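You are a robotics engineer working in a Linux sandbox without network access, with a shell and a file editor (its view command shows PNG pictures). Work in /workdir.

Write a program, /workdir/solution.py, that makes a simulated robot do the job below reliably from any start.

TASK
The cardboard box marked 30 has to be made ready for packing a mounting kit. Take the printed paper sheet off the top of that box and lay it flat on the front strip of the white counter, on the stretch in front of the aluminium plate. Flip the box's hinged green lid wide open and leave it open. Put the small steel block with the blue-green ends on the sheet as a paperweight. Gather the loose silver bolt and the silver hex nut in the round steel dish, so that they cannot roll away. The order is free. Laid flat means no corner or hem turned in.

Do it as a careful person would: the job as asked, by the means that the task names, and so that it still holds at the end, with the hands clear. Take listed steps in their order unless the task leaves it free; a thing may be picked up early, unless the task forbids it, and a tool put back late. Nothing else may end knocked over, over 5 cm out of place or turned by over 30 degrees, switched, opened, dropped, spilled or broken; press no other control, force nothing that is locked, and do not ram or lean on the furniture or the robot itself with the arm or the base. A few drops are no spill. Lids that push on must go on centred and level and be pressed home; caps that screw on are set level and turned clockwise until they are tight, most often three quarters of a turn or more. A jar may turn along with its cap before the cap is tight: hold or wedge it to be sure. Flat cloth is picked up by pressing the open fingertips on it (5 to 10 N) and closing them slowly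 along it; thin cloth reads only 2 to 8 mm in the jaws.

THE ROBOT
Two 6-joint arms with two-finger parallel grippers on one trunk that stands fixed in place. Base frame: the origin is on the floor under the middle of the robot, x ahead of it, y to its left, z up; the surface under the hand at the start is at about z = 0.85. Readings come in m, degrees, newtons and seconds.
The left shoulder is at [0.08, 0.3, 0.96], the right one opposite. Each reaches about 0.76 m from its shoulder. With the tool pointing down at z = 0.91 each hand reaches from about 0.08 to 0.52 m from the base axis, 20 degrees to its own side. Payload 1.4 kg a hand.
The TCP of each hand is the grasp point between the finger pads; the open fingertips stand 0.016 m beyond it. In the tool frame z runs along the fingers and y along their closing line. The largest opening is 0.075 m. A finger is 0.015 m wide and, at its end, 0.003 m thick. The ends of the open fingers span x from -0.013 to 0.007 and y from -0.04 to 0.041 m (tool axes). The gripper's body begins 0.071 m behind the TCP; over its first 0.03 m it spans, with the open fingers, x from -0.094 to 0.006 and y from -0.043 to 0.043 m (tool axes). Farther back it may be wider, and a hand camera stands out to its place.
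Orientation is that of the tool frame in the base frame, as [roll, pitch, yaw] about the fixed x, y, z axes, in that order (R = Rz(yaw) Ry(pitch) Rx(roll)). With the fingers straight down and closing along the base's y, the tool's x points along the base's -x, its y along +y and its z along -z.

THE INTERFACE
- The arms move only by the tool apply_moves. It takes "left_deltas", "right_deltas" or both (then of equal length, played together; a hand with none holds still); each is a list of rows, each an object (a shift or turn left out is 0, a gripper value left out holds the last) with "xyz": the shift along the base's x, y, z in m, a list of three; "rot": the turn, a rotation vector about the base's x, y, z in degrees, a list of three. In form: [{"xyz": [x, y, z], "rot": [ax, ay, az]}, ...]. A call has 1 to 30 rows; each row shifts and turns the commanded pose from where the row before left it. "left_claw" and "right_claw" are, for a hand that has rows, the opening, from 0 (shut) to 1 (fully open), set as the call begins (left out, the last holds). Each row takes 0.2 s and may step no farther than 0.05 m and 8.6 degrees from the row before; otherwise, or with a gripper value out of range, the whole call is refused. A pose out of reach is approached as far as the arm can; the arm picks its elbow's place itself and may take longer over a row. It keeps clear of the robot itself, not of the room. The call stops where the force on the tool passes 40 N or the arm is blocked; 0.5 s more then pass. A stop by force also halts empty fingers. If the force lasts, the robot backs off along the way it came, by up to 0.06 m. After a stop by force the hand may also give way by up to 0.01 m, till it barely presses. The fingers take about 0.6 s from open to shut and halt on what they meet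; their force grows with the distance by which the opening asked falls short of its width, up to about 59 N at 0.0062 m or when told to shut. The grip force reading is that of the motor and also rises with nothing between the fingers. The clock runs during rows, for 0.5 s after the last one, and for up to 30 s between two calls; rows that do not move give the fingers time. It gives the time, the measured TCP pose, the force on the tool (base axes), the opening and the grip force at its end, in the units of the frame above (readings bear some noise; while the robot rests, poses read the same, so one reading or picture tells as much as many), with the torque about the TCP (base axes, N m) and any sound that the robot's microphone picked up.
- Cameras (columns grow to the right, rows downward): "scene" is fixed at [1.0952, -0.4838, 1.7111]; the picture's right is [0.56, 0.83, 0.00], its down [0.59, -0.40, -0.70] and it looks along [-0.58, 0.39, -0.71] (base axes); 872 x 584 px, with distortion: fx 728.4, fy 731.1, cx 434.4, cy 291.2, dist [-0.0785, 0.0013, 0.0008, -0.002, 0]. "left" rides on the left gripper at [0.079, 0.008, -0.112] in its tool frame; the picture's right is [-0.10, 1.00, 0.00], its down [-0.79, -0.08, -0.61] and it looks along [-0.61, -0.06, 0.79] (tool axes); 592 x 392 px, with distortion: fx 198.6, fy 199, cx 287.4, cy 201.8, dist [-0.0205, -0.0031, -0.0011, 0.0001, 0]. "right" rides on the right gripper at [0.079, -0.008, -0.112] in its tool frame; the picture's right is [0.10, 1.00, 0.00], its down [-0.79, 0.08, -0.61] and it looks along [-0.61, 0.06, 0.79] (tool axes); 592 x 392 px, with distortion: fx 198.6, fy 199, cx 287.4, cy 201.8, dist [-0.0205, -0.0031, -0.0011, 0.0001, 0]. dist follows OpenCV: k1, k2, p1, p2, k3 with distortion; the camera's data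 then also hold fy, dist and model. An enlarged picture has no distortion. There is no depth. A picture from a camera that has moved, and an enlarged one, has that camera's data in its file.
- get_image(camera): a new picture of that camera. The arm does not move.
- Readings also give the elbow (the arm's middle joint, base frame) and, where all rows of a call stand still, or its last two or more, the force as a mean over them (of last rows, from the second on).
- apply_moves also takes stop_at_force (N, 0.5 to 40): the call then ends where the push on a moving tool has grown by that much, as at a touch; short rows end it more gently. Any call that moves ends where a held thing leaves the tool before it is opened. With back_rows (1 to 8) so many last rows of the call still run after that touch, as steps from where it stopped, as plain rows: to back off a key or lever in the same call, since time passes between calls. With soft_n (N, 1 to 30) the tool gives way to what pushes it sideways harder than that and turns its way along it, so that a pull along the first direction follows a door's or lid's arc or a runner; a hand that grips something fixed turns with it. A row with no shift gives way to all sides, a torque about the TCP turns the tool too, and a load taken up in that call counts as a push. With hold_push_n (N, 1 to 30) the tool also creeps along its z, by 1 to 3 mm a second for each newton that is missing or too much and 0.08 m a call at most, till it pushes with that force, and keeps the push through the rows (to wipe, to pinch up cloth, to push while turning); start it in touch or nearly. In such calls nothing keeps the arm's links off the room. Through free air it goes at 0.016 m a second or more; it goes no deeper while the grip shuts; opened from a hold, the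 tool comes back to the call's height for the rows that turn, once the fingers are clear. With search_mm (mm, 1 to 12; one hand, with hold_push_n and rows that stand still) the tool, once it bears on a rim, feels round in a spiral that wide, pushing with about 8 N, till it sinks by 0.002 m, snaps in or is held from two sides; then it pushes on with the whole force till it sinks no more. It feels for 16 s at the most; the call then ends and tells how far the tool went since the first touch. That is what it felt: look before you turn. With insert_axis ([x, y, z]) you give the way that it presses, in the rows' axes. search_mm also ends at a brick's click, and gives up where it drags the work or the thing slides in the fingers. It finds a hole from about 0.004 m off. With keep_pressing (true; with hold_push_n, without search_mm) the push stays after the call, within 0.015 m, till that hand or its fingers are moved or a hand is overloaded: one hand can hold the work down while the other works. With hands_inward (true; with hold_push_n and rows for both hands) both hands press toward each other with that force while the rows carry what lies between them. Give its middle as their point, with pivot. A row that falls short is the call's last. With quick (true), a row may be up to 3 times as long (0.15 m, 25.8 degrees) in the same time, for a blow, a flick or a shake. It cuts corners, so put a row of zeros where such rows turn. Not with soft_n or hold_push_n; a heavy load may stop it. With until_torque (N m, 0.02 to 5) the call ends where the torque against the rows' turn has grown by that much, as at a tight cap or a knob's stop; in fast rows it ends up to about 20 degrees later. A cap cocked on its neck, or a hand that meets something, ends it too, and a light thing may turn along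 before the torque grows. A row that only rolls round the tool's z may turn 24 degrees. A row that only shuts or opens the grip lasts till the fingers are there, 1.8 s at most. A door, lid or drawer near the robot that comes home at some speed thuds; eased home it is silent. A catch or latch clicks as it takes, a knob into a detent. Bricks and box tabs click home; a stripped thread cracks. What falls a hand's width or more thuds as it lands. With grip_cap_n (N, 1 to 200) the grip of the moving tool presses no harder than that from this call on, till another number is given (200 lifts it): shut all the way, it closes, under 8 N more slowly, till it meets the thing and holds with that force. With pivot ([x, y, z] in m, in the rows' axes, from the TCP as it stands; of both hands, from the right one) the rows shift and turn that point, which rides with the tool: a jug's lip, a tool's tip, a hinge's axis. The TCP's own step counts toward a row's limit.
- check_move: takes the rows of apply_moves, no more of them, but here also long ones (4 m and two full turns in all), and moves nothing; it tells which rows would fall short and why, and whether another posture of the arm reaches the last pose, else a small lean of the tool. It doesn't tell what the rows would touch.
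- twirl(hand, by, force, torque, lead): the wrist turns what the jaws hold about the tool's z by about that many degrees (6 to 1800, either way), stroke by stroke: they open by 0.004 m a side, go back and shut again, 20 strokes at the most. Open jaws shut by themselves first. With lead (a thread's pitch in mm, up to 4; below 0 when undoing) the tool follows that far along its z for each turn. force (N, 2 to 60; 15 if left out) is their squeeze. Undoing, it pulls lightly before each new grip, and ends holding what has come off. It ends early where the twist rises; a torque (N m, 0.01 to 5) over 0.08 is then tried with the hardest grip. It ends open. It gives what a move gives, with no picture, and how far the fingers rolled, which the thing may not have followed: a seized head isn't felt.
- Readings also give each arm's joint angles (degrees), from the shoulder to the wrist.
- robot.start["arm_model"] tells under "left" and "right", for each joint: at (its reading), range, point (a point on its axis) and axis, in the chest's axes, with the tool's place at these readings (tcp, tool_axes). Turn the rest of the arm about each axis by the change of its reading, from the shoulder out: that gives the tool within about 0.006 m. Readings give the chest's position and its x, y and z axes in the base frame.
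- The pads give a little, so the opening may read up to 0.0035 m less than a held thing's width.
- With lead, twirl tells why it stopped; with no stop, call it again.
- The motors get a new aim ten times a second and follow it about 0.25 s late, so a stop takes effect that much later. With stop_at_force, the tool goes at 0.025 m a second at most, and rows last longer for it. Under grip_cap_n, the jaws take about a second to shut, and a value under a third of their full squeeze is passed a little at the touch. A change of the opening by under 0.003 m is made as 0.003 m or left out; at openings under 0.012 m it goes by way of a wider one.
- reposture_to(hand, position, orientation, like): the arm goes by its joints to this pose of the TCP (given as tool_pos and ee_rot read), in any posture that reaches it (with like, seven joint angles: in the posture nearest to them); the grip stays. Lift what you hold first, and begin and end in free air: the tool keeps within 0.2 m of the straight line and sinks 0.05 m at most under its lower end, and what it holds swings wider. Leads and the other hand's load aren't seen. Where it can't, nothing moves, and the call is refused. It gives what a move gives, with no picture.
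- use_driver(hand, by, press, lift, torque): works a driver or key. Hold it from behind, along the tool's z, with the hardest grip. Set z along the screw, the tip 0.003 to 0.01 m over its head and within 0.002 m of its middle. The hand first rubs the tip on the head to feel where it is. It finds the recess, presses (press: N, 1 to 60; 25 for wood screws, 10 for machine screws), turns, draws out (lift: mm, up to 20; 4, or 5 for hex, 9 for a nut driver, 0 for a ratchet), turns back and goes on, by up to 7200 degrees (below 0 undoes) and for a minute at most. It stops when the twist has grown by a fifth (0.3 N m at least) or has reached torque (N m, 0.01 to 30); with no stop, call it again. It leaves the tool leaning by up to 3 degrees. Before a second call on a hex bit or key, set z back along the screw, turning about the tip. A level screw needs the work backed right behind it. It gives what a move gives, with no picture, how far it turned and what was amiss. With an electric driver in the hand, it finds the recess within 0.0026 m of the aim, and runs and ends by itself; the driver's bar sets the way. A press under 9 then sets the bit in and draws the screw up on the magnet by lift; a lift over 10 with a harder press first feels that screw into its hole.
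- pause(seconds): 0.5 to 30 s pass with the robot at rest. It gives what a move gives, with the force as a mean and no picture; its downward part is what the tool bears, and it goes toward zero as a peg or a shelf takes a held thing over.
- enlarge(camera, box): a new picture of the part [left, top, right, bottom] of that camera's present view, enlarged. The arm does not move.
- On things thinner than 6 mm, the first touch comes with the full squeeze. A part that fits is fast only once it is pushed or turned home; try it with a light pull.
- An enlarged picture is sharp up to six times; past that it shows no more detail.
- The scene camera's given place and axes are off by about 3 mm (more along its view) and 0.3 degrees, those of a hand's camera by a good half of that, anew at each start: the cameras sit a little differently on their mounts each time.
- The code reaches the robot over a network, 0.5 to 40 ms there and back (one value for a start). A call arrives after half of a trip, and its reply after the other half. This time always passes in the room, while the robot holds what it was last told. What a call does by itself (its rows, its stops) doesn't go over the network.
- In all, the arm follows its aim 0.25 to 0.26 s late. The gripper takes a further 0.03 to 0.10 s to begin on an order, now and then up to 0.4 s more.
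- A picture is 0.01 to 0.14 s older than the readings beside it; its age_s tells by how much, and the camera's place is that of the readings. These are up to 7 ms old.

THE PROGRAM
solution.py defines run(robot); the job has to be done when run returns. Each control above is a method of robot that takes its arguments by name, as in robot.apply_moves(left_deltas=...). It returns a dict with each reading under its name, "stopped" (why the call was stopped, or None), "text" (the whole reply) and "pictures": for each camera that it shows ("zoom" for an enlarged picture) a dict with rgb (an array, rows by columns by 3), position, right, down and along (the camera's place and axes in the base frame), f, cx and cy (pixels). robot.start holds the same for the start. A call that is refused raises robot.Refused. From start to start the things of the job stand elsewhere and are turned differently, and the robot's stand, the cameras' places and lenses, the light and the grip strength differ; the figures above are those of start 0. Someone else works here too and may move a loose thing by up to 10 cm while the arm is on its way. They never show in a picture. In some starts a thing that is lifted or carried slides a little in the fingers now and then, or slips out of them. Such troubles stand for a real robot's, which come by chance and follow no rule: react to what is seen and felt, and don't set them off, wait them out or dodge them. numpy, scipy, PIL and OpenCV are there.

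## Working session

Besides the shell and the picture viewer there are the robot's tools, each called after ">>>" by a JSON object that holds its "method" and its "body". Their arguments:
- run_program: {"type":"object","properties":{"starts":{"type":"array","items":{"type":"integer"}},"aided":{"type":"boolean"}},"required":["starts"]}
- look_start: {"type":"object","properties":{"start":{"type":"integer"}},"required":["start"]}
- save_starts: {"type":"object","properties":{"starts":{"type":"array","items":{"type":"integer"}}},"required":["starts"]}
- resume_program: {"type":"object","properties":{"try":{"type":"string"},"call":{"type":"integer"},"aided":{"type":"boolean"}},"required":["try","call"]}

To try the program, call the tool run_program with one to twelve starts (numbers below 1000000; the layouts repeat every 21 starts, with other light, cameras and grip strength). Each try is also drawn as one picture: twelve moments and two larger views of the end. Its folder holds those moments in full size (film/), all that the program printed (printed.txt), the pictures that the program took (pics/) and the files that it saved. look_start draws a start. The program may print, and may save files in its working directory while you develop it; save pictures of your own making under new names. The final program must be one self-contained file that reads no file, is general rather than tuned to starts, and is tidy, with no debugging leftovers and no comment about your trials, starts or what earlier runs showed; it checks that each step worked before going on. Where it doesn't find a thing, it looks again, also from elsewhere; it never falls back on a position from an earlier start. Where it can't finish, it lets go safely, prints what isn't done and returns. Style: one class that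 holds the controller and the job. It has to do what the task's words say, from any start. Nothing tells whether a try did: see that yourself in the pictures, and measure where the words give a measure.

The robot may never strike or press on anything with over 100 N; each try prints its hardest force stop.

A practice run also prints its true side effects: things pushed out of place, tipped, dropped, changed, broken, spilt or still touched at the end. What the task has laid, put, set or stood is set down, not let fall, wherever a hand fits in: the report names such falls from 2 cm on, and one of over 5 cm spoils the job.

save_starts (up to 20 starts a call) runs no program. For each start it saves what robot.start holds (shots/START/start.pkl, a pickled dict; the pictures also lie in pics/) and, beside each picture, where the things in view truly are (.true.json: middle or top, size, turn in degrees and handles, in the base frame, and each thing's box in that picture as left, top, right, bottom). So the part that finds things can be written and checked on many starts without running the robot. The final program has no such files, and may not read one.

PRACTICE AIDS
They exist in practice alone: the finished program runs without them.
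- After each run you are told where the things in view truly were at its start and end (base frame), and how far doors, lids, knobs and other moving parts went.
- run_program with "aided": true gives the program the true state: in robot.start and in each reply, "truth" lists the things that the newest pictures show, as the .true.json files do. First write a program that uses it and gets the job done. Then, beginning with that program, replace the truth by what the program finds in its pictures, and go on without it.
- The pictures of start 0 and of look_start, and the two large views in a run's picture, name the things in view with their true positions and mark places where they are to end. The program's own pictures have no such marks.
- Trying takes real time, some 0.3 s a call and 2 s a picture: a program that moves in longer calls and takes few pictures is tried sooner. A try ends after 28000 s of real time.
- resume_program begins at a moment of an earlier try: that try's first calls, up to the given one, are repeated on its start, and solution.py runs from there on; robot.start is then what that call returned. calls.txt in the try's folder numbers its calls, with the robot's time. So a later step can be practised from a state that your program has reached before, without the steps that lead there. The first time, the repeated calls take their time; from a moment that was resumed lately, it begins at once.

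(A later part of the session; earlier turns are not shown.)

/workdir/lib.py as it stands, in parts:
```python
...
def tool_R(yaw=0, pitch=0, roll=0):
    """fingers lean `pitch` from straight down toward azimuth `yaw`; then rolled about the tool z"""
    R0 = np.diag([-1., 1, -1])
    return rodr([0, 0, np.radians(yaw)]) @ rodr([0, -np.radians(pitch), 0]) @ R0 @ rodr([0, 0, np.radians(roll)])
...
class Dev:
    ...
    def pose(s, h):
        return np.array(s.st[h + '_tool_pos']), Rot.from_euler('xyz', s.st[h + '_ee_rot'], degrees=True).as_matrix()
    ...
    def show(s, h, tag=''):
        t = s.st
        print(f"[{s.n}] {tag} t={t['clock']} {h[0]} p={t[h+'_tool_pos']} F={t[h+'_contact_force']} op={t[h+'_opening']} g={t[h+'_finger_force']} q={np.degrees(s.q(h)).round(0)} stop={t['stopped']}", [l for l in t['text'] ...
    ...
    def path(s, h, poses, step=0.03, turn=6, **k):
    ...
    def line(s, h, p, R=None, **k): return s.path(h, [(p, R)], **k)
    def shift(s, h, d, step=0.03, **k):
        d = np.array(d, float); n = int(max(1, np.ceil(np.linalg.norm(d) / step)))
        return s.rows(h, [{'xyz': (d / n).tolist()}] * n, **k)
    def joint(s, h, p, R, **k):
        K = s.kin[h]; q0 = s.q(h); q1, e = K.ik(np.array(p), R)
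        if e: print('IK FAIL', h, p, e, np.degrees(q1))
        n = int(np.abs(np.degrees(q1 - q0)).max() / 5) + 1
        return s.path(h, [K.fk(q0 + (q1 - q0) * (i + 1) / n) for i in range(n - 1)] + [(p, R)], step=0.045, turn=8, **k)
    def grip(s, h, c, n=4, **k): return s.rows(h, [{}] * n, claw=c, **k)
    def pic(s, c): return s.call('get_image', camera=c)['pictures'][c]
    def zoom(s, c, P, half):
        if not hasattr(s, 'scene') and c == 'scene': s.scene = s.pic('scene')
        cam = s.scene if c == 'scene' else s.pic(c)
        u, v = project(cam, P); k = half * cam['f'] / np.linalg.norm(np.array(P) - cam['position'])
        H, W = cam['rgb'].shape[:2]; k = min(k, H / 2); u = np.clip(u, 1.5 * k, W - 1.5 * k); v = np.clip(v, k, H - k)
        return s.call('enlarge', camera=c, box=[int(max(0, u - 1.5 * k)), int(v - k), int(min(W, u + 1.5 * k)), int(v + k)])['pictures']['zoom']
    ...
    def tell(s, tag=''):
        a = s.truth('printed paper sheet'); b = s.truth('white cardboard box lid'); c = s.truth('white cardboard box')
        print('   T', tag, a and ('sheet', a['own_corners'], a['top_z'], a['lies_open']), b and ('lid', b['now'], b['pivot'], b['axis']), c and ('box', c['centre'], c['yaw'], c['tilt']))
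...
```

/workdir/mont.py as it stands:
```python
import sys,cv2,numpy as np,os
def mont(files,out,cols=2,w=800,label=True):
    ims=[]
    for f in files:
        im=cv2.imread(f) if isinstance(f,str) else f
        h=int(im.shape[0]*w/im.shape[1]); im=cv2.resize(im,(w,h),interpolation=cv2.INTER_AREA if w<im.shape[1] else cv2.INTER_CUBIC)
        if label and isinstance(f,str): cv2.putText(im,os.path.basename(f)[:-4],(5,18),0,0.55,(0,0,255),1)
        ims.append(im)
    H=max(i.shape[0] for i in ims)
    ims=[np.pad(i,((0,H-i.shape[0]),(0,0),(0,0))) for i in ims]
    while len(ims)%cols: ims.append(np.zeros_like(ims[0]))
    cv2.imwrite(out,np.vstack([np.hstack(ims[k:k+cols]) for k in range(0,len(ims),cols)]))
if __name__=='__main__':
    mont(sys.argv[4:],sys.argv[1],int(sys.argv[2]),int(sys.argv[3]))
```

>>> {"method": "run_program", "body": {"starts": [0], "aided": true}}

```text
start 0: the program ran to its end; ended at 43 s after 38 calls; force stops 0; side effects: sheet is still touched; picture: runs/005_start0/film.png
truly, at the start (base frame, m): printed paper sheet middle [0.645, 0.045, 0.918], its own corners [[0.591, 0.128, 0.918], [0.592, -0.037, 0.92], [0.699, -0.037, 0.918], [0.698, 0.128, 0.919]], 100% lying open; counter front strip top [0.405, 0.07, 0.85], turned -90.0 degrees; white cardboard box lid middle [0.641, 0.045, 0.916], turned to -0.0 degrees (shut 0.0, open 165.0); small sample block middle [0.428, 0.288, 0.859], turned -81.0 degrees; bolt middle [0.521, -0.231, 0.859], turned 53.0 degrees; parts dish top [0.351, -0.146, 0.864], turned -12.0 degrees; nut middle [0.509, 0.024, 0.854], turned 159.0 degrees; steel parts dish middle [0.351, -0.146, 0.871], turned -12.0 degrees; dark laptop ctrl key middle [0.668, 0.31, 0.868],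 slid to -0.0 (shut 0.0, open 0.002); dark laptop alt key middle [0.668, 0.327, 0.868], slid to -0.0 (shut 0.0, open 0.002); dark laptop left key middle [0.669, 0.292, 0.868], slid to -0.0 (shut 0.0, open 0.002); dark laptop up key middle [0.67, 0.274, 0.868], slid to -0.0 (shut 0.0, open 0.002); dark laptop down key middle [0.67, 0.256, 0.868], slid to -0.0 (shut 0.0, open 0.002); dark laptop right key middle [0.671, 0.238, 0.868], slid to -0.0 (shut 0.0, open 0.002); dark laptop space key middle [0.665, 0.388, 0.868], slid to -0.0 (shut 0.0, open 0.002); dark laptop slash key middle [0.687, 0.306, 0.868], slid to -0.0 (shut 0.0, open 0.002)
truly, at the end (base frame, m): printed paper sheet middle [0.635, 0.045, 0.955], its own corners [[0.569, 0.101, 0.953], [0.589, -0.003, 0.951], [0.689, -0.024, 0.941], [0.669, 0.102, 0.918]], 64% lying open; counter front strip top [0.405, 0.07, 0.85], turned -90.0 degrees; white cardboard box lid middle [0.641, 0.046, 0.916], turned to -0.0 degrees (shut 0.0, open 165.0); small sample block middle [0.428, 0.288, 0.859], turned -81.0 degrees; bolt middle [0.521, -0.231, 0.859], turned 53.0 degrees; parts dish top [0.351, -0.146, 0.864], turned -12.0 degrees; nut middle [0.509, 0.024, 0.854], turned 159.0 degrees; white cardboard box middle [0.646, 0.046, 0.886], turned -90.0 degrees; dark laptop right key middle [0.671, 0.238, 0.868], slid to -0.0 (shut 0.0, open 0.002); dark laptop end key middle [0.69, 0.239, 0.868], slid to -0.0 (shut 0.0, open 0.002); brass round connector middle [0.799, -0.045, 0.863], turned 1.0 degrees; dark laptop pgdn key middle [0.708, 0.239, 0.868], slid to -0.0 (shut 0.0, open 0.002); dark laptop down key middle [0.67, 0.256, 0.868], slid to -0.0 (shut 0.0, open 0.002); dark laptop pgup key middle [0.727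, 0.24, 0.868], slid to -0.0 (shut 0.0, open 0.002); silver round connector middle [0.818, -0.046, 0.863], turned -5.0 degrees; dark laptop up key middle [0.67, 0.274, 0.868], slid to -0.0 (shut 0.0, open 0.002)
truly, parts that move: white cardboard box lid turns from 0 (shut) to 165 (open) degrees: -0 at the start, -0 to -0 on the way, -0 at the end; dark laptop ctrl key slides from 0 (shut) to 2 (open) mm: -0 at the start, -0 to -0 on the way, -0 at the end; dark laptop alt key slides from 0 (shut) to 2 (open) mm: -0 at the start, -0 to -0 on the way, -0 at the end; dark laptop left key slides from 0 (shut) to 2 (open) mm: -0 at the start, -0 to -0 on the way, -0 at the end; dark laptop up key slides from 0 (shut) to 2 (open) mm: -0 at the start, -0 to -0 on the way, -0 at the end; dark laptop down key slides from 0 (shut) to 2 (open) mm: -0 at the start, -0 to -0 on the way, -0 at the end; dark laptop right key slides from 0 (shut) to 2 (open) mm: -0 at the start, -0 to -0 on the way, -0 at the end; dark laptop space key slides from 0 (shut) to 2 (open) mm: -0 at the start, -0 to -0 on the way, -0 at the end
0.7 0.3] F [8.3, -4.0, 1.4] 0.06
15 mv [0, -0.04, 0] err [-0.1  1.2  9.4] rot [-0.5 -1.2 -0.3] F [-10.9, 6.2, -3.3] 0.06
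16 mv [0.03, 0, -0.03] err [-3.4  1.9  5.3] rot [-0.1 -0.1  0.3] F [-9.3, 3.9, -1.2] 0.06
18 mv [0, 0, 0] err [-3.2  2.   5.6] rot [-0.1 -0.1  0.3] F [-6.4, 2.0, -0.6] 0.06
21 mv [-0.002, 0, -0.01] err [ 0.2 -0.1 10.8] rot [-0.4 -0.8  0.2] F [7.8, -4.0, 2.5] 0.06
22 mv [-0.002, 0, -0.01] err [-0.1  0.9  7. ] rot [-0.2 -0.4  0.2] F [3.0, -1.6, 1.5] 0.06
23 mv [-0.002, 0, -0.01] err [ 3.6 -0.5 11. ] rot [-0.7 -1.3  0.2] F [-2.3, 0.3, 0.9] 0.06
24 mv [-0.002, 0, -0.01] err [10.1 -3.6 20.5] rot [-1.7 -3.5  0.1] F [5.9, -3.1, 4.7] 0.06
25 mv [-0.002, 0, -0.01] err [14.7 -5.  29.8] rot [-2.4 -5.1  0.2] F [4.6, -1.5, 3.1] 0.06
   T  ('sheet', [[0.599, 0.121, 0.918], [0.606, -0.043, 0.92], [0.712, -0.039, 0.918], [0.706, 0.125, 0.919]], 0.92, 1.0) ('lid', -0.0, [0.701, 0.046, 0.918], [0.0, 1.0, 0.0]) ('box', [0.646, 0.045, 0.886], -90.0, 0)
[27]  t=28.9 l p=[0.6332, 0.0445, 0.9346] F=[5.4, -1.2, 4.1] op=0.0483 g=0.0 q=[25. 43. 72.  7. 94.  3.] stop=None 
[28]  t=31.1 l p=[0.6336, 0.0452, 0.9345] F=[3.2, -1.7, 2.5] op=0.0357 g=0.8 q=[25. 43. 72.  6. 94.  3.] stop=None 
   T  ('sheet', [[0.596, 0.111, 0.918], [0.594, -0.024, 0.921], [0.697, -0.05, 0.924], [0.703, 0.113, 0.919]], 0.94, 0.93) ('lid', -0.0, [0.701, 0.046, 0.918], [0.0, 1.0, 0.0]) ('box', [0.646, 0.045, 0.886], -90.0, 0)
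[30]  t=32.7 l p=[0.6335, 0.0447, 0.9346] F=[5.5, -2.8, 3.4] op=0.0258 g=0.3 q=[25. 43. 72.  6. 94.  3.] stop=None 
[31]  t=34.9 l p=[0.633, 0.0437, 0.9347] F=[-0.2, 0.4, 0.9] op=0.0135 g=0.9 q=[25. 43. 72.  6. 94.  3.] stop=None 
   T  ('sheet', [[0.598, 0.108, 0.918], [0.592, -0.004, 0.94], [0.683, -0.051, 0.923], [0.704, 0.1, 0.919]], 0.942, 0.81) ('lid', -0.0, [0.701, 0.046, 0.918], [0.0, 1.0, 0.0]) ('box', [0.646, 0.045, 0.886], -90.0, 0)
[33]  t=41.0 l p=[0.633, 0.0436, 0.9356] F=[0.5, 0.6, 2.6] op=0.0039 g=6.2 q=[25. 43. 72.  6. 94.  3.] stop=None 
   T  ('sheet', [[0.599, 0.107, 0.92], [0.607, 0.008, 0.964], [0.676, -0.05, 0.923], [0.704, 0.093, 0.919]], 0.964, 0.69) ('lid', -0.0, [0.701, 0.046, 0.918], [0.0, 1.0, 0.0]) ('box', [0.646, 0.046, 0.886], -90.0, 0)
36 mv [0, 0, 0.08] err [ 0.9  1.2 -5.3] rot [0.1 0.2 0.3] F [0.5, -0.1, -3.2] 0.0015
   T  ('sheet', [[0.569, 0.101, 0.953], [0.589, -0.003, 0.951], [0.689, -0.024, 0.941], [0.669, 0.102, 0.918]], 0.989, 0.64) ('lid', -0.0, [0.701, 0.046, 0.918], [0.0, 1.0, 0.0]) ('box', [0.646, 0.046, 0.886], -90.0, 0)
```

```bash
cd /workdir; R=$(ls -d runs/* | tail -1); head -14 $R/printed.txt | cut -c1-150;  python3 mont.py tmp/a.png 3 530 $(ls $R/pics/*zoom.png) $(ls $R/pics/*left.png | tail -2)
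```

```text
4 mv [0, 0, 0] err [-2.6  2.2  8.8] rot [-0.2 -0.4 -0.3] F [-4.9, 2.3, -0.9] 0.06
5 mv [0, 0, 0.04] err [0.3 2.3 9.6] rot [-0.5 -1.1 -0.3] F [-12.4, 5.4, -5.4] 0.06
6 mv [0, 0, 0] err [-0.2  1.3  9.7] rot [-0.5 -1.1 -0.3] F [-5.7, 2.8, -1.9] 0.06
7 mv [0, 0, -0.04] err [0.3 0.4 5.5] rot [-0.1 -0.3 -0.3] F [7.7, -4.3, 2.2] 0.06
8 mv [0, 0, 0] err [0.4 0.6 5.1] rot [-0.1 -0.2 -0.2] F [3.9, -1.4, 1.7] 0.06
9 mv [0, 0, 0.01] err [-0.7  1.8 -1.6] rot [ 0.   0.1 -0.3] F [-3.1, 2.0, -2.6] 0.06
10 mv [0, 0, -0.01] err [1.1 0.3 5.8] rot [-0.2 -0.4 -0.3] F [5.5, -2.4, 2.5] 0.06
11 mv [-0.04, 0, 0] err [ 2.2  0.2 -0.6] rot [ 0.   0.2 -0.4] F [9.2, -4.8, 2.3] 0.06
12 mv [0, 0, 0] err [ 1.4  0.5 -2. ] rot [ 0.1  0.4 -0.4] F [6.0, -2.3, 0.4] 0.06
13 mv [0.04, 0, 0] err [-1.  -0.2 10.3] rot [-0.7 -1.   0.3] F [-7.4, 3.4, -1.8] 0.06
14 mv [0, 0.04, 0] err [-0.1 -0.3 -3. ] rot [0.1 0.7 0.3] F [8.3, -4.0, 1.4] 0.06
15 mv [0, -0.04, 0] err [-0.1  1.2  9.4] rot [-0.5 -1.2 -0.3] F [-10.9, 6.2, -3.3] 0.06
16 mv [0.03, 0, -0.03] err [-3.4  1.9  5.3] rot [-0.1 -0.1  0.3] F [-9.3, 3.9, -1.2] 0.06
18 mv [0, 0, 0] err [-3.2  2.   5.6] rot [-0.1 -0.1  0.3] F [-6.4, 2.0, -0.6] 0.06
```

View /workdir/tmp/a.png

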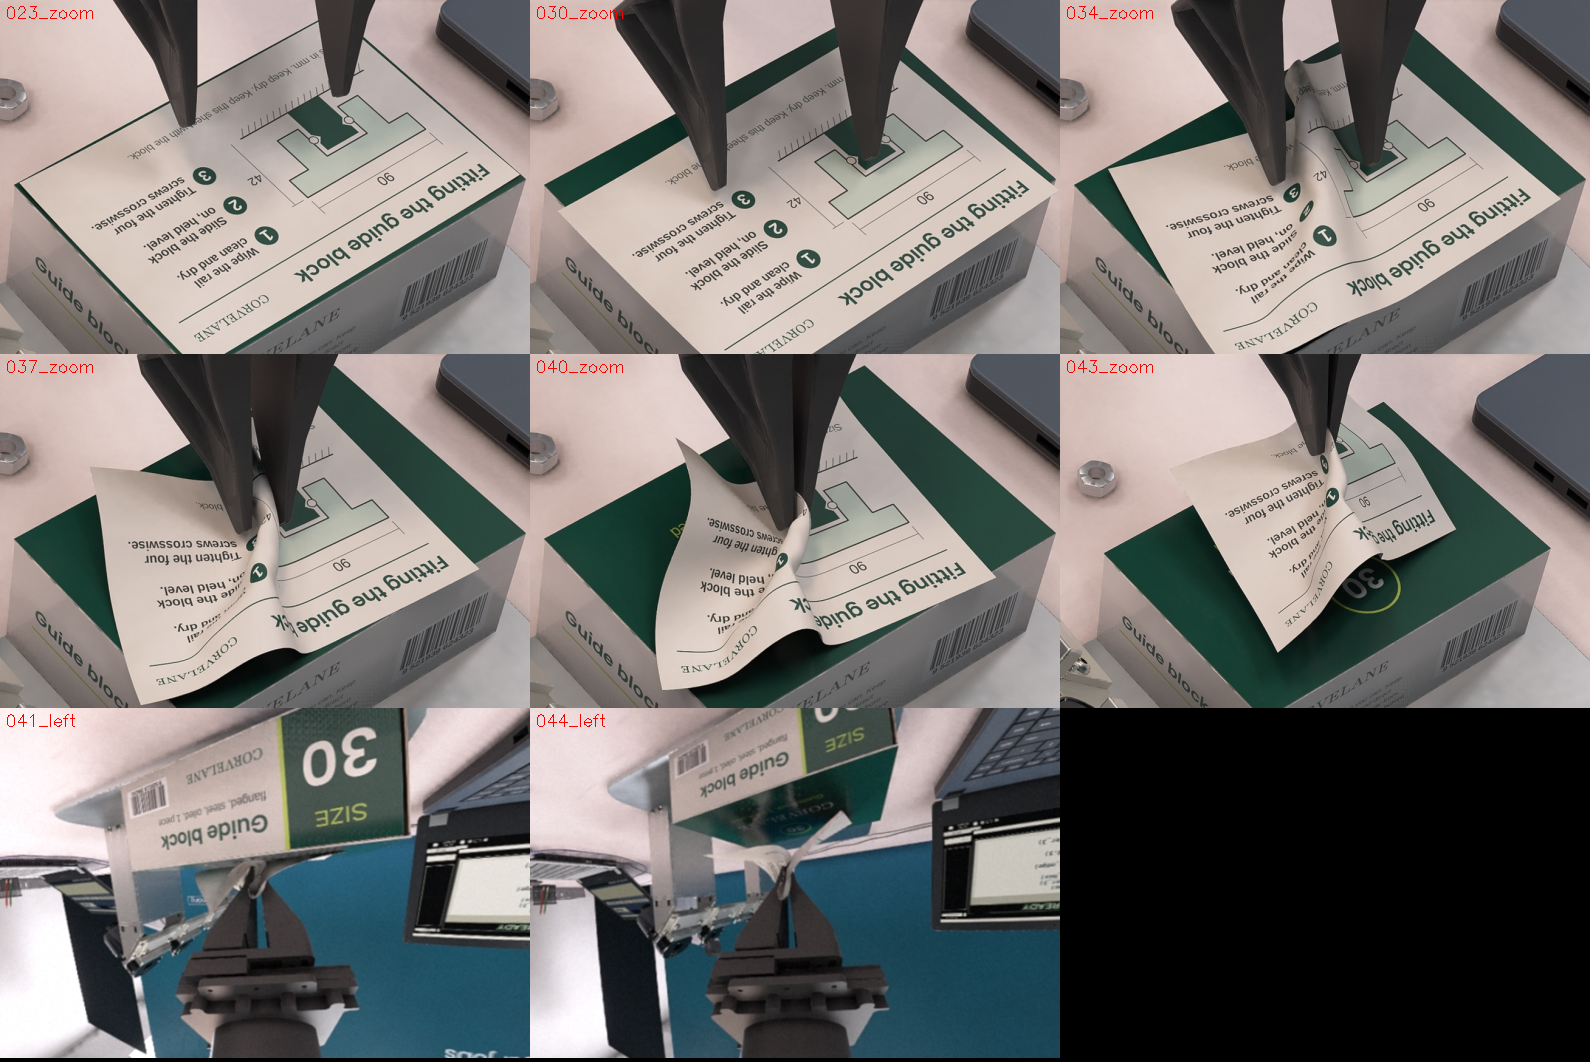

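```bash
cd /workdir
cat > solution.py <<'EOF'
import sys; sys.path.insert(0,'/workdir')
from lib import *
def run(robot):
    d=Dev(robot); h='left'
    d.shift(h,[-0.1,0,0.02],step=0.015); d.show(h)
    R=tool_R(-20,30,0)
    d.line(h,[0.41,0.06,0.93],R,step=0.015,turn=4); d.show(h)
    d.zoom('scene',[0.41,0.06,0.88],0.09); d.tell()
    d.line(h,[0.41,0.06,0.875],R,step=0.006); d.show(h)
    d.shift(h,[0,0,-0.02],step=0.004); d.show(h)
    d.zoom('scene',[0.41,0.06,0.87],0.09); d.tell()
    for c in (0.2,0.4,0.6,0.8):
        d.grip(h,c,n=2); d.show(h)
    d.zoom('scene',[0.41,0.06,0.87],0.09); d.tell()
    d.shift(h,[0,0,0.1],step=0.01); d.show(h)
    d.zoom('scene',[0.41,0.06,0.87],0.09); d.tell()
    R=tool_R(-10,75,0)
    d.joint(h,[0.55,0.045,0.96],R,claw=0)
    d.line(h,[0.56,0.045,0.91],R); d.line(h,[0.56,0.045,0.91],R); d.show(h)
    d.pic('left')
    for i in range(4):
        d.shift(h,[0.006,0,0],step=0.003); d.show(h)
    d.zoom('scene',[0.6,0.045,0.92],0.07); d.tell()
    for i in range(5):
        d.shift(h,[0.001,0,0.008],step=0.003); d.show(h)
        d.zoom('scene',[0.6,0.045,0.92],0.07); d.tell()
EOF
```

```text
(no output)
```

>>> {"method": "resume_program", "body": {"try": "005_start0", "call": 36, "aided": true}}

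```text
start 0: the program ran to its end; ended at 74 s after 33 calls; force stops 0; side effects: box lid is still touched; picture: runs/006_start0/film.png
truly, at the start (base frame, m): printed paper sheet middle [0.645, 0.045, 0.918], its own corners [[0.591, 0.128, 0.918], [0.592, -0.037, 0.92], [0.699, -0.037, 0.918], [0.698, 0.128, 0.919]], 100% lying open; counter front strip top [0.405, 0.07, 0.85], turned -90.0 degrees; white cardboard box lid middle [0.641, 0.045, 0.916], turned to -0.0 degrees (shut 0.0, open 165.0); small sample block middle [0.428, 0.288, 0.859], turned -81.0 degrees; bolt middle [0.521, -0.231, 0.859], turned 53.0 degrees; parts dish top [0.351, -0.146, 0.864], turned -12.0 degrees; nut middle [0.509, 0.024, 0.854], turned 159.0 degrees; steel parts dish middle [0.351, -0.146, 0.871], turned -12.0 degrees; dark laptop ctrl key middle [0.668, 0.31, 0.868], slid to -0.0 (shut 0.0, open 0.002); dark laptop alt key middle [0.668, 0.327, 0.868], slid to -0.0 (shut 0.0, open 0.002); dark laptop left key middle [0.669, 0.292, 0.868], slid to -0.0 (shut 0.0, open 0.002); dark laptop up key middle [0.67, 0.274, 0.868], slid to -0.0 (shut 0.0, open 0.002); dark laptop down key middle [0.67, 0.256, 0.868], slid to -0.0 (shut 0.0, open 0.002); dark laptop right key middle [0.671, 0.238, 0.868], slid to -0.0 (shut 0.0, open 0.002); dark laptop space key middle [0.665, 0.388, 0.868], slid to -0.0 (shut 0.0, open 0.002); dark laptop slash key middle [0.687, 0.306, 0.868], slid to -0.0 (shut 0.0, open 0.002)
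truly, at the end (base frame, m): printed paper sheet middle [0.417, 0.037, 0.86], its own corners [[0.357, 0.098, 0.864], [0.361, 0.0, 0.875], [0.45, -0.05, 0.855], [0.461, 0.106, 0.851]], 77% lying open; counter front strip top [0.405, 0.07, 0.85], turned -90.0 degrees; white cardboard box lid middle [0.647, 0.045, 0.916], turned to 0.0 degrees (shut 0.0, open 165.0); small sample block middle [0.428, 0.288, 0.859], turned -81.0 degrees; bolt middle [0.521, -0.231, 0.859], turned 53.0 degrees; parts dish top [0.351, -0.146, 0.864], turned -12.0 degrees; nut middle [0.509, 0.024, 0.854], turned 159.0 degrees; white cardboard box middle [0.651, 0.045, 0.886], turned -89.0 degrees; dark laptop right key middle [0.671, 0.238, 0.868], slid to -0.0 (shut 0.0, open 0.002); dark laptop end key middle [0.69, 0.239, 0.868], slid to -0.0 (shut 0.0, open 0.002); dark laptop down key middle [0.67, 0.256, 0.868], slid to -0.0 (shut 0.0, open 0.002); brass round connector middle [0.799, -0.045, 0.863], turned 1.0 degrees; dark laptop pgdn key middle [0.708, 0.239, 0.868], slid to -0.0 (shut 0.0, open 0.002); dark laptop pgup key middle [0.727, 0.24, 0.868], slid to -0.0 (shut 0.0, open 0.002); dark laptop up key middle [0.67, 0.274, 0.868], slid to -0.0 (shut 0.0, open 0.002); silver round connector middle [0.818, -0.046, 0.863], turned -5.0 degrees
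truly, parts that move: white cardboard box lid turns from 0 (shut) to 165 (open) degrees: -0 at the start, -0 to -0 on the way, 0 at the end; dark laptop ctrl key slides from 0 (shut) to 2 (open) mm: -0 at the start, -0 to -0 on the way, -0 at the end; dark laptop alt key slides from 0 (shut) to 2 (open) mm: -0 at the start, -0 to -0 on the way, -0 at the end; dark laptop left key slides from 0 (shut) to 2 (open) mm: -0 at the start, -0 to -0 on the way, -0 at the end; dark laptop up key slides from 0 (shut) to 2 (open) mm: -0 at the start, -0 to -0 on the way, -0 at the end; dark laptop down key slides from 0 (shut) to 2 (open) mm: -0 at the start, -0 to -0 on the way, -0 at the end; dark laptop right key slides from 0 (shut) to 2 (open) mm: -0 at the start, -0 to -0 on the way, -0 at the end; dark laptop space key slides from 0 (shut) to 2 (open) mm: -0 at the start, -0 to -0 on the way, -0 at the end
7]  t=64.6 l p=[0.5615, 0.0439, 0.9198] F=[-4.8, 2.1, 9.7] op=0.0 g=45.3 q=[ 33.  31. 113. -39. 112.   6.] stop=None 
[19]  t=65.5 l p=[0.564, 0.0408, 0.919] F=[-12.6, 4.2, 8.8] op=0.0 g=45.1 q=[ 33.  32. 112. -38. 112.   6.] stop=None 
[20]  t=66.5 l p=[0.5687, 0.0394, 0.9187] F=[-10.6, 5.0, 11.1] op=0.0 g=45.2 q=[ 33.  33. 110. -38. 111.   6.] stop=None 
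[21]  t=67.4 l p=[0.5747, 0.0386, 0.9189] F=[-8.4, 2.4, 8.0] op=0.0 g=45.4 q=[ 32.  34. 109. -37. 111.   6.] stop=None 
[22]  t=68.3 l p=[0.5797, 0.0372, 0.9188] F=[-11.9, 3.6, 8.0] op=0.0 g=45.1 q=[ 32.  34. 107. -37. 110.   6.] stop=None 
   T  ('sheet', [[0.356, 0.097, 0.864], [0.361, -0.001, 0.876], [0.45, -0.05, 0.855], [0.461, 0.106, 0.851]], 0.89, 0.77) ('lid', -0.0, [0.704, 0.046, 0.918], [-0.02, 1.0, 0.0]) ('box', [0.649, 0.045, 0.886], -89.0, 0)
[24]  t=69.4 l p=[0.5804, 0.0373, 0.9196] F=[-9.5, 1.9, 3.4] op=0.0 g=45.4 q=[ 32.  34. 107. -36. 110.   6.] stop=None 
   T  ('sheet', [[0.357, 0.098, 0.864], [0.361, 0.0, 0.876], [0.45, -0.05, 0.855], [0.461, 0.106, 0.851]], 0.89, 0.77) ('lid', -0.0, [0.705, 0.046, 0.918], [-0.02, 1.0, 0.0]) ('box', [0.649, 0.045, 0.886], -89.0, 0)
[26]  t=70.5 l p=[0.5815, 0.0373, 0.9201] F=[-7.3, 0.7, 1.6] op=0.0 g=45.2 q=[ 32.  34. 106. -35. 110.   6.] stop=None 
   T  ('sheet', [[0.357, 0.098, 0.864], [0.361, 0.0, 0.875], [0.45, -0.05, 0.855], [0.461, 0.106, 0.851]], 0.89, 0.77) ('lid', -0.0, [0.705, 0.046, 0.918], [-0.02, 1.0, 0.0]) ('box', [0.65, 0.045, 0.886], -89.0, 0)
[28]  t=71.7 l p=[0.5819, 0.0371, 0.9208] F=[-4.9, 0.2, -0.7] op=0.0 g=45.6 q=[ 32.  34. 106. -34. 110.   6.] stop=None 
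   T  ('sheet', [[0.357, 0.098, 0.864], [0.361, 0.0, 0.875], [0.45, -0.05, 0.855], [0.461, 0.106, 0.851]], 0.89, 0.77) ('lid', -0.0, [0.706, 0.046, 0.918], [-0.02, 1.0, 0.0]) ('box', [0.651, 0.045, 0.886], -89.0, 0)
[30]  t=72.8 l p=[0.5822, 0.0373, 0.9215] F=[-3.0, -1.6, -1.3] op=0.0 g=45.1 q=[ 32.  34. 105. -32. 110.   6.] stop=None 
   T  ('sheet', [[0.357, 0.098, 0.864], [0.361, 0.0, 0.875], [0.45, -0.05, 0.855], [0.461, 0.106, 0.851]], 0.89, 0.77) ('lid', -0.0, [0.706, 0.046, 0.918], [-0.02, 1.0, 0.0]) ('box', [0.651, 0.045, 0.886], -89.0, 0)
[32]  t=73.9 l p=[0.5821, 0.04, 0.9227] F=[-0.4, -2.7, -2.8] op=0.0 g=45.1 q=[ 31.  34. 104. -29. 109.   6.] stop=None 
   T  ('sheet', [[0.357, 0.098, 0.864], [0.361, 0.0, 0.875], [0.45, -0.05, 0.855], [0.461, 0.106, 0.851]], 0.89, 0.77) ('lid', 0.0, [0.706, 0.046, 0.918], [-0.02, 1.0, 0.0]) ('box', [0.651, 0.045, 0.886], -89.0, 0)
```

```bash
cd /workdir; R=$(ls -d runs/* | tail -1); head -14 $R/printed.txt | cut -c1-170;  python3 mont.py tmp/a.png 3 530 $(ls $R/pics/*zoom.png | tail -10 | head -5) $(ls $R/pics/*left.png | tail -1)
```

```text
[1]  t=45.1 l p=[0.5198, 0.0504, 1.0053] F=[5.4, -3.0, 1.5] op=0.0015 g=59.1 q=[31. 20. 88. 20. 98.  6.] stop=None 
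[2]  t=47.4 l p=[0.4122, 0.0594, 0.9322] F=[6.7, -4.1, 1.3] op=0.0015 g=59.4 q=[36. 17. 98. 35. 98. 14.] stop=None 
   T  ('sheet', [[0.36, 0.113, 0.932], [0.373, 0.01, 0.907], [0.466, -0.007, 0.864], [0.433, 0.113, 0.855]], 0.954, 0.57) ('lid', -0.0, [0.701, 0.046, 0.918], [0.0, 1.0, 
[5]  t=50.1 l p=[0.4092, 0.0599, 0.8833] F=[-5.3, 4.2, 0.0] op=0.0015 g=59.2 q=[ 36.  19. 107.  24.  98.  14.] stop=None 
[6]  t=51.6 l p=[0.4139, 0.0556, 0.8719] F=[-1.0, 0.2, 3.7] op=0.0015 g=59.1 q=[ 36.  21. 108.  20.  98.  14.] stop=None 
   T  ('sheet', [[0.357, 0.106, 0.868], [0.378, 0.026, 0.892], [0.452, -0.031, 0.861], [0.456, 0.125, 0.858]], 0.895, 0.65) ('lid', -0.0, [0.701, 0.046, 0.918], [0.0, 1.0
[8]  t=53.4 l p=[0.4156, 0.0548, 0.8733] F=[-0.1, 0.2, -0.5] op=0.0144 g=0.0 q=[ 36.  21. 108.  19.  98.  14.] stop=None 
[9]  t=54.5 l p=[0.4156, 0.0548, 0.8733] F=[0.5, 0.5, 0.5] op=0.0294 g=0.1 q=[ 36.  21. 108.  19.  98.  14.] stop=None 
[10]  t=55.6 l p=[0.4156, 0.0548, 0.8733] F=[-0.4, -0.2, -0.1] op=0.0444 g=0.0 q=[ 36.  21. 108.  19.  98.  14.] stop=None 
[11]  t=56.7 l p=[0.4156, 0.0548, 0.8733] F=[-0.8, 1.1, -0.4] op=0.0594 g=0.1 q=[ 36.  21. 108.  19.  98.  14.] stop=None 
   T  ('sheet', [[0.344, 0.078, 0.865], [0.368, -0.017, 0.876], [0.464, -0.049, 0.855], [0.445, 0.106, 0.851]], 0.891, 0.77) ('lid', -0.0, [0.701, 0.046, 0.918], [0.0, 1.
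[13]  t=59.2 l p=[0.4061, 0.0621, 0.9495] F=[0.4, -0.8, -2.1] op=0.0594 g=0.0 q=[36. 16. 95. 41. 98. 14.] stop=None 
   T  ('sheet', [[0.337, 0.085, 0.864], [0.359, -0.01, 0.875], [0.455, -0.044, 0.855], [0.438, 0.112, 0.851]], 0.89, 0.77) ('lid', -0.0, [0.701, 0.046, 0.918], [0.0, 1.0,
[17]  t=64.6 l p=[0.5615, 0.0439, 0.9198] F=[-4.8, 2.1, 9.7] op=0.0 g=45.3 q=[ 33.  31. 113. -39. 112.   6.] stop=None 
```

View /workdir/tmp/a.png

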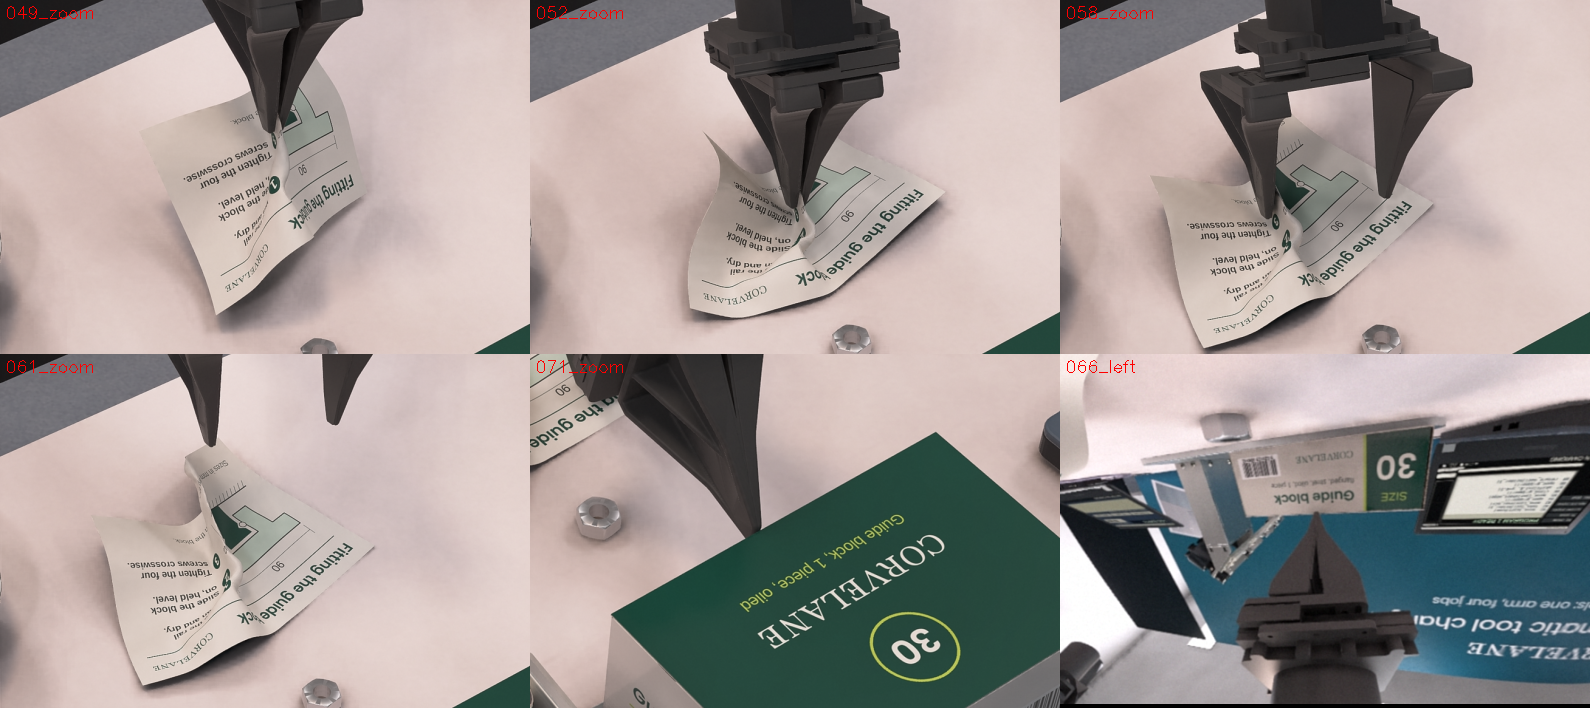

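```bash
cd /workdir
cat > solution.py <<'EOF'
import sys; sys.path.insert(0,'/workdir')
from lib import *
def run(robot):
    d=Dev(robot); h='left'
    d.shift('left',[0,0,.1]); d.shift('right',[0,-.1,.1])
    R=tool_R(0,48,-90); print(R)
    up=R[:,1]*np.sign(R[2,1]); op=0.07
    off=0.016*R[:,2]+op/2*up
    P=np.array([0.618,0.045,0.935])-off
    d.joint(h,P+[-0.04,0,0.06],R,claw=op/0.075); d.line(h,P+[0,0,0.01],R); d.line(h,P,R); d.show(h)
    Z=lambda: (d.zoom('scene',[0.60,0.045,0.91],0.08), d.tell())
    Z(); d.pic('left')
    for i in range(4):
        d.shift(h,[-0.002,0,-0.009],step=0.003); d.show(h)
    Z(); d.pic('left')
    for i in range(3):
        d.shift(h,[-0.01,0,0],step=0.003); d.show(h); Z()
    d.pic('left')
EOF
```

```text
(no output)
```

>>> {"method": "run_program", "body": {"starts": [0], "aided": true}}

```text
start 0: the program ran to its end; ended at 19 s after 21 calls; force stops 0; side effects: sheet is still touched; picture: runs/007_start0/film.png
truly, at the start (base frame, m): printed paper sheet middle [0.645, 0.045, 0.918], its own corners [[0.591, 0.128, 0.918], [0.592, -0.037, 0.92], [0.699, -0.037, 0.918], [0.698, 0.128, 0.919]], 100% lying open; counter front strip top [0.405, 0.07, 0.85], turned -90.0 degrees; white cardboard box lid middle [0.641, 0.045, 0.916], turned to -0.0 degrees (shut 0.0, open 165.0); small sample block middle [0.428, 0.288, 0.859], turned -81.0 degrees; bolt middle [0.521, -0.231, 0.859], turned 53.0 degrees; parts dish top [0.351, -0.146, 0.864], turned -12.0 degrees; nut middle [0.509, 0.024, 0.854], turned 159.0 degrees; steel parts dish middle [0.351, -0.146, 0.871], turned -12.0 degrees; dark laptop ctrl key middle [0.668, 0.31, 0.868], slid to -0.0 (shut 0.0, open 0.002); dark laptop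 alt key middle [0.668, 0.327, 0.868], slid to -0.0 (shut 0.0, open 0.002); dark laptop left key middle [0.669, 0.292, 0.868], slid to -0.0 (shut 0.0, open 0.002); dark laptop up key middle [0.67, 0.274, 0.868], slid to -0.0 (shut 0.0, open 0.002); dark laptop down key middle [0.67, 0.256, 0.868], slid to -0.0 (shut 0.0, open 0.002); dark laptop right key middle [0.671, 0.238, 0.868], slid to -0.0 (shut 0.0, open 0.002); dark laptop space key middle [0.665, 0.388, 0.868], slid to -0.0 (shut 0.0, open 0.002); dark laptop slash key middle [0.687, 0.306, 0.868], slid to -0.0 (shut 0.0, open 0.002)
truly, at the end (base frame, m): printed paper sheet middle [0.625, 0.046, 0.918], its own corners [[0.571, 0.127, 0.918], [0.573, -0.038, 0.92], [0.68, -0.036, 0.918], [0.678, 0.129, 0.919]], 100% lying open; counter front strip top [0.405, 0.07, 0.85], turned -90.0 degrees; white cardboard box lid middle [0.641, 0.045, 0.916], turned to -0.0 degrees (shut 0.0, open 165.0); small sample block middle [0.428, 0.288, 0.859], turned -81.0 degrees; bolt middle [0.521, -0.231, 0.859], turned 53.0 degrees; parts dish top [0.351, -0.146, 0.864], turned -12.0 degrees; nut middle [0.509, 0.024, 0.854], turned 159.0 degrees; white cardboard box middle [0.646, 0.045, 0.886], turned -90.0 degrees; dark laptop right key middle [0.671, 0.238, 0.868], slid to -0.0 (shut 0.0, open 0.002); dark laptop end key middle [0.69, 0.239, 0.868], slid to -0.0 (shut 0.0, open 0.002); dark laptop down key middle [0.67, 0.256, 0.868], slid to -0.0 (shut 0.0, open 0.002); dark laptop pgdn key middle [0.708, 0.239, 0.868], slid to -0.0 (shut 0.0, open 0.002); brass round connector middle [0.799, -0.045, 0.863], turned 1.0 degrees; dark laptop up key middle [0.67, 0.274, 0.868], slid to -0.0 (shut 0.0, open 0.002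); dark laptop pgup key middle [0.727, 0.24, 0.868], slid to -0.0 (shut 0.0, open 0.002); dark laptop shift key middle [0.688, 0.272, 0.868], slid to -0.0 (shut 0.0, open 0.002)
truly, parts that move: white cardboard box lid turns from 0 (shut) to 165 (open) degrees: -0 at the start, -0 to -0 on the way, -0 at the end; dark laptop ctrl key slides from 0 (shut) to 2 (open) mm: -0 at the start, -0 to -0 on the way, -0 at the end; dark laptop alt key slides from 0 (shut) to 2 (open) mm: -0 at the start, -0 to -0 on the way, -0 at the end; dark laptop left key slides from 0 (shut) to 2 (open) mm: -0 at the start, -0 to -0 on the way, -0 at the end; dark laptop up key slides from 0 (shut) to 2 (open) mm: -0 at the start, -0 to -0 on the way, -0 at the end; dark laptop down key slides from 0 (shut) to 2 (open) mm: -0 at the start, -0 to -0 on the way, -0 at the end; dark laptop right key slides from 0 (shut) to 2 (open) mm: -0 at the start, -0 to -0 on the way, -0 at the end; dark laptop space key slides from 0 (shut) to 2 (open) mm: -0 at the start, -0 to -0 on the way, -0 at the end
[[-0.     -0.6691  0.7431]
 [-1.      0.      0.    ]
 [-0.     -0.7431 -0.6691]]
[5]  t=9.9 l p=[0.584, 0.0445, 0.9211] F=[-6.6, 2.2, 0.1] op=0.0699 g=0.1 q=[ 28.  34.  92.  10. 110. 110.] stop=None 
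   T  ('sheet', [[0.591, 0.128, 0.918], [0.592, -0.037, 0.92], [0.699, -0.037, 0.918], [0.698, 0.128, 0.919]], 0.92, 1.0) ('lid', -0.0, [0.701, 0.046, 0.918], [0.0, 1.0, 0.0]) ('box', [0.646, 0.045, 0.886], -90.0, 0)
[9]  t=11.3 l p=[0.5867, 0.0425, 0.9207] F=[0.1, -0.6, 1.7] op=0.0699 g=0.1 q=[ 28.  34.  92.   8. 110. 110.] stop=None 
[10]  t=12.6 l p=[0.5853, 0.0429, 0.9107] F=[-0.4, -0.5, 2.4] op=0.0699 g=0.1 q=[ 28.  35.  94.   6. 110. 110.] stop=None 
[11]  t=13.9 l p=[0.5839, 0.0432, 0.9043] F=[-0.1, 1.0, 2.4] op=0.0699 g=0.1 q=[ 28.  35.  95.   4. 110. 110.] stop=None 
[12]  t=15.2 l p=[0.5857, 0.0416, 0.9035] F=[0.6, -1.4, 2.9] op=0.0702 g=0.3 q=[ 28.  35.  96.   1. 110. 110.] stop=None 
   T  ('sheet', [[0.594, 0.126, 0.918], [0.595, -0.039, 0.92], [0.702, -0.038, 0.918], [0.701, 0.127, 0.919]], 0.92, 1.0) ('lid', -0.0, [0.701, 0.046, 0.918], [0.0, 1.0, 0.0]) ('box', [0.646, 0.045, 0.886], -90.0, 0)
[15]  t=16.6 l p=[0.5826, 0.0403, 0.903] F=[7.3, -3.9, 1.7] op=0.0702 g=1.1 q=[ 28.  35.  99.  -2. 111. 110.] stop=None 
   T  ('sheet', [[0.591, 0.127, 0.918], [0.593, -0.038, 0.92], [0.7, -0.037, 0.918], [0.698, 0.128, 0.919]], 0.92, 1.0) ('lid', -0.0, [0.701, 0.045, 0.918], [0.0, 1.0, 0.0]) ('box', [0.646, 0.045, 0.886], -90.0, 0)
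[17]  t=17.9 l p=[0.573, 0.0408, 0.903] F=[5.4, -2.4, 0.8] op=0.0702 g=0.9 q=[ 29.  33. 101.  -3. 111. 111.] stop=None 
   T  ('sheet', [[0.581, 0.128, 0.918], [0.583, -0.037, 0.92], [0.69, -0.036, 0.918], [0.688, 0.129, 0.919]], 0.92, 1.0) ('lid', -0.0, [0.701, 0.046, 0.918], [0.0, 1.0, 0.0]) ('box', [0.646, 0.045, 0.886], -90.0, 0)
[19]  t=19.2 l p=[0.5626, 0.0405, 0.9028] F=[4.7, -1.5, 1.8] op=0.0702 g=1.0 q=[ 30.  32. 104.  -4. 112. 111.] stop=None 
   T  ('sheet', [[0.571, 0.127, 0.918], [0.573, -0.038, 0.92], [0.68, -0.036, 0.918], [0.678, 0.129, 0.919]], 0.92, 1.0) ('lid', -0.0, [0.701, 0.046, 0.918], [0.0, 1.0, 0.0]) ('box', [0.646, 0.045, 0.886], -90.0, 0)
```

```bash
cd /workdir; R=$(ls -d runs/* | tail -1); python3 mont.py tmp/a.png 3 500 $(ls $R/pics/*zoom.png | sed -n '1p;2p;5p') $(ls $R/pics/*left.png | tail -3)
```

```text
(no output)
```

View /workdir/tmp/a.png

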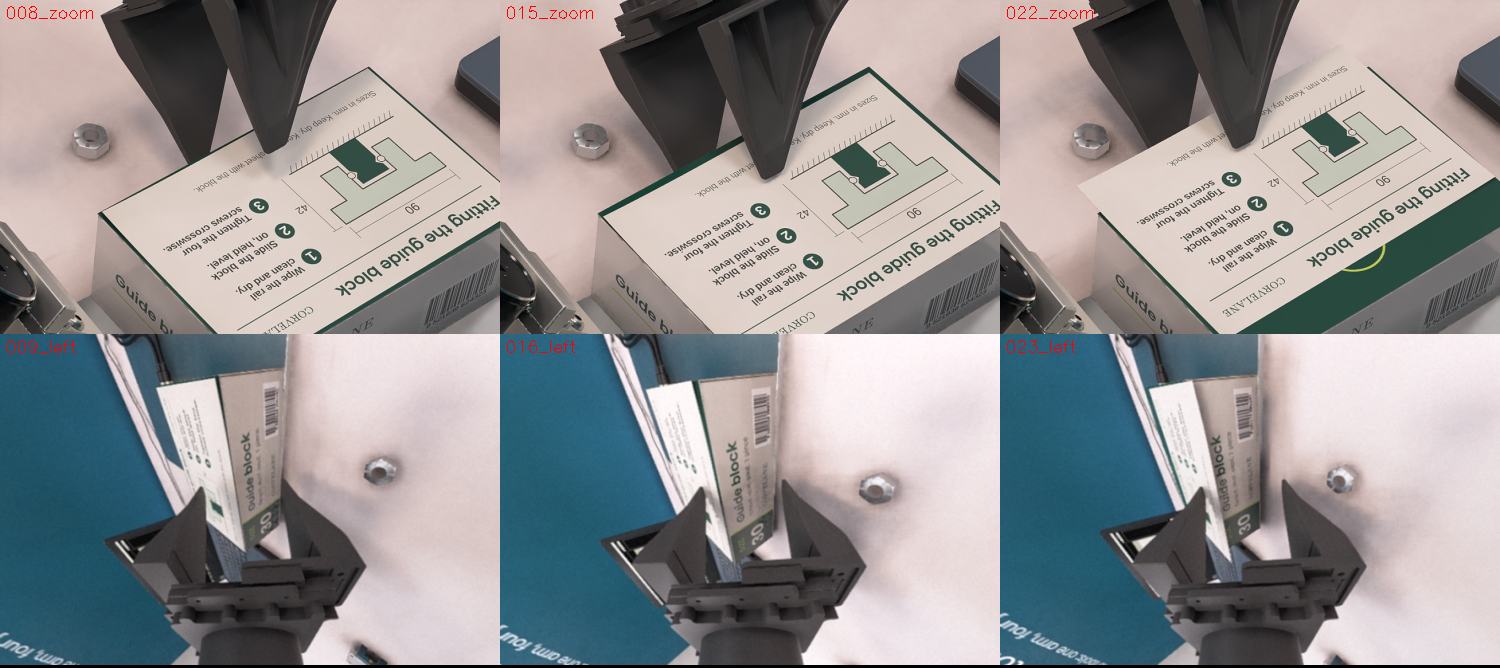

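```bash
cd /workdir
cat > solution.py <<'EOF'
import sys; sys.path.insert(0,'/workdir')
from lib import *
def run(robot):
    d=Dev(robot); h='left'
    Z=lambda P=[0.58,0.045,0.91]: (d.zoom('scene',P,0.09), d.tell())
    d.shift(h,[-0.006,0,0],step=0.003)
    d.shift(h,[0,0,0.03],step=0.006); d.show(h); Z()
    R=tool_R(0,78,-90)
    d.line(h,[0.53,0.045,0.925],R); d.line(h,[0.53,0.045,0.921],R,claw=0.45); d.show(h)
    d.line(h,[0.57,0.045,0.919],R,step=0.01); d.show(h); Z(); d.pic('left')
    d.grip(h,0,n=5); d.show(h); Z(); d.pic('left')
    d.shift(h,[0,0,0.02],step=0.006); d.show(h); Z()
    d.shift(h,[-0.12,0,0],step=0.015); d.show(h); Z([0.48,0.045,0.91]); d.pic('left')
    R=tool_R(0,55,-90)
    d.line(h,[0.39,0.045,0.92],R,step=0.01,turn=3); d.show(h); Z([0.42,0.045,0.87])
    d.line(h,[0.36,0.045,0.875],R,step=0.005); d.show(h); Z([0.42,0.045,0.87]); d.pic('left')
    up=R[:,1]*np.sign(R[2,1])
    d.shift(h,up*0.012,step=0.004,claw=0.3); d.show(h); Z([0.42,0.045,0.87])
    p,_=d.pose(h)
    d.line(h,p+[-0.01,0,0.0],tool_R(0,30,-90),turn=3); d.show(h); Z([0.42,0.045,0.87])
    d.shift(h,[-0.03,0,0],step=0.006); d.show(h); Z([0.42,0.045,0.87])
    d.shift(h,[-0.0,0,0.08],step=0.02); d.show(h); Z([0.42,0.045,0.87])
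EOF
cat > last.sh <<'EOF'
#!/bin/bash
# usage: last.sh cols width glob-suffix n
R=$(ls -d /workdir/runs/* | tail -1); python3 /workdir/mont.py /workdir/tmp/a.png $1 $2 $(ls $R/pics/*$3.png | tail -$4); echo $R; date
EOF
chmod +x last.sh
```

```text
(no output)
```

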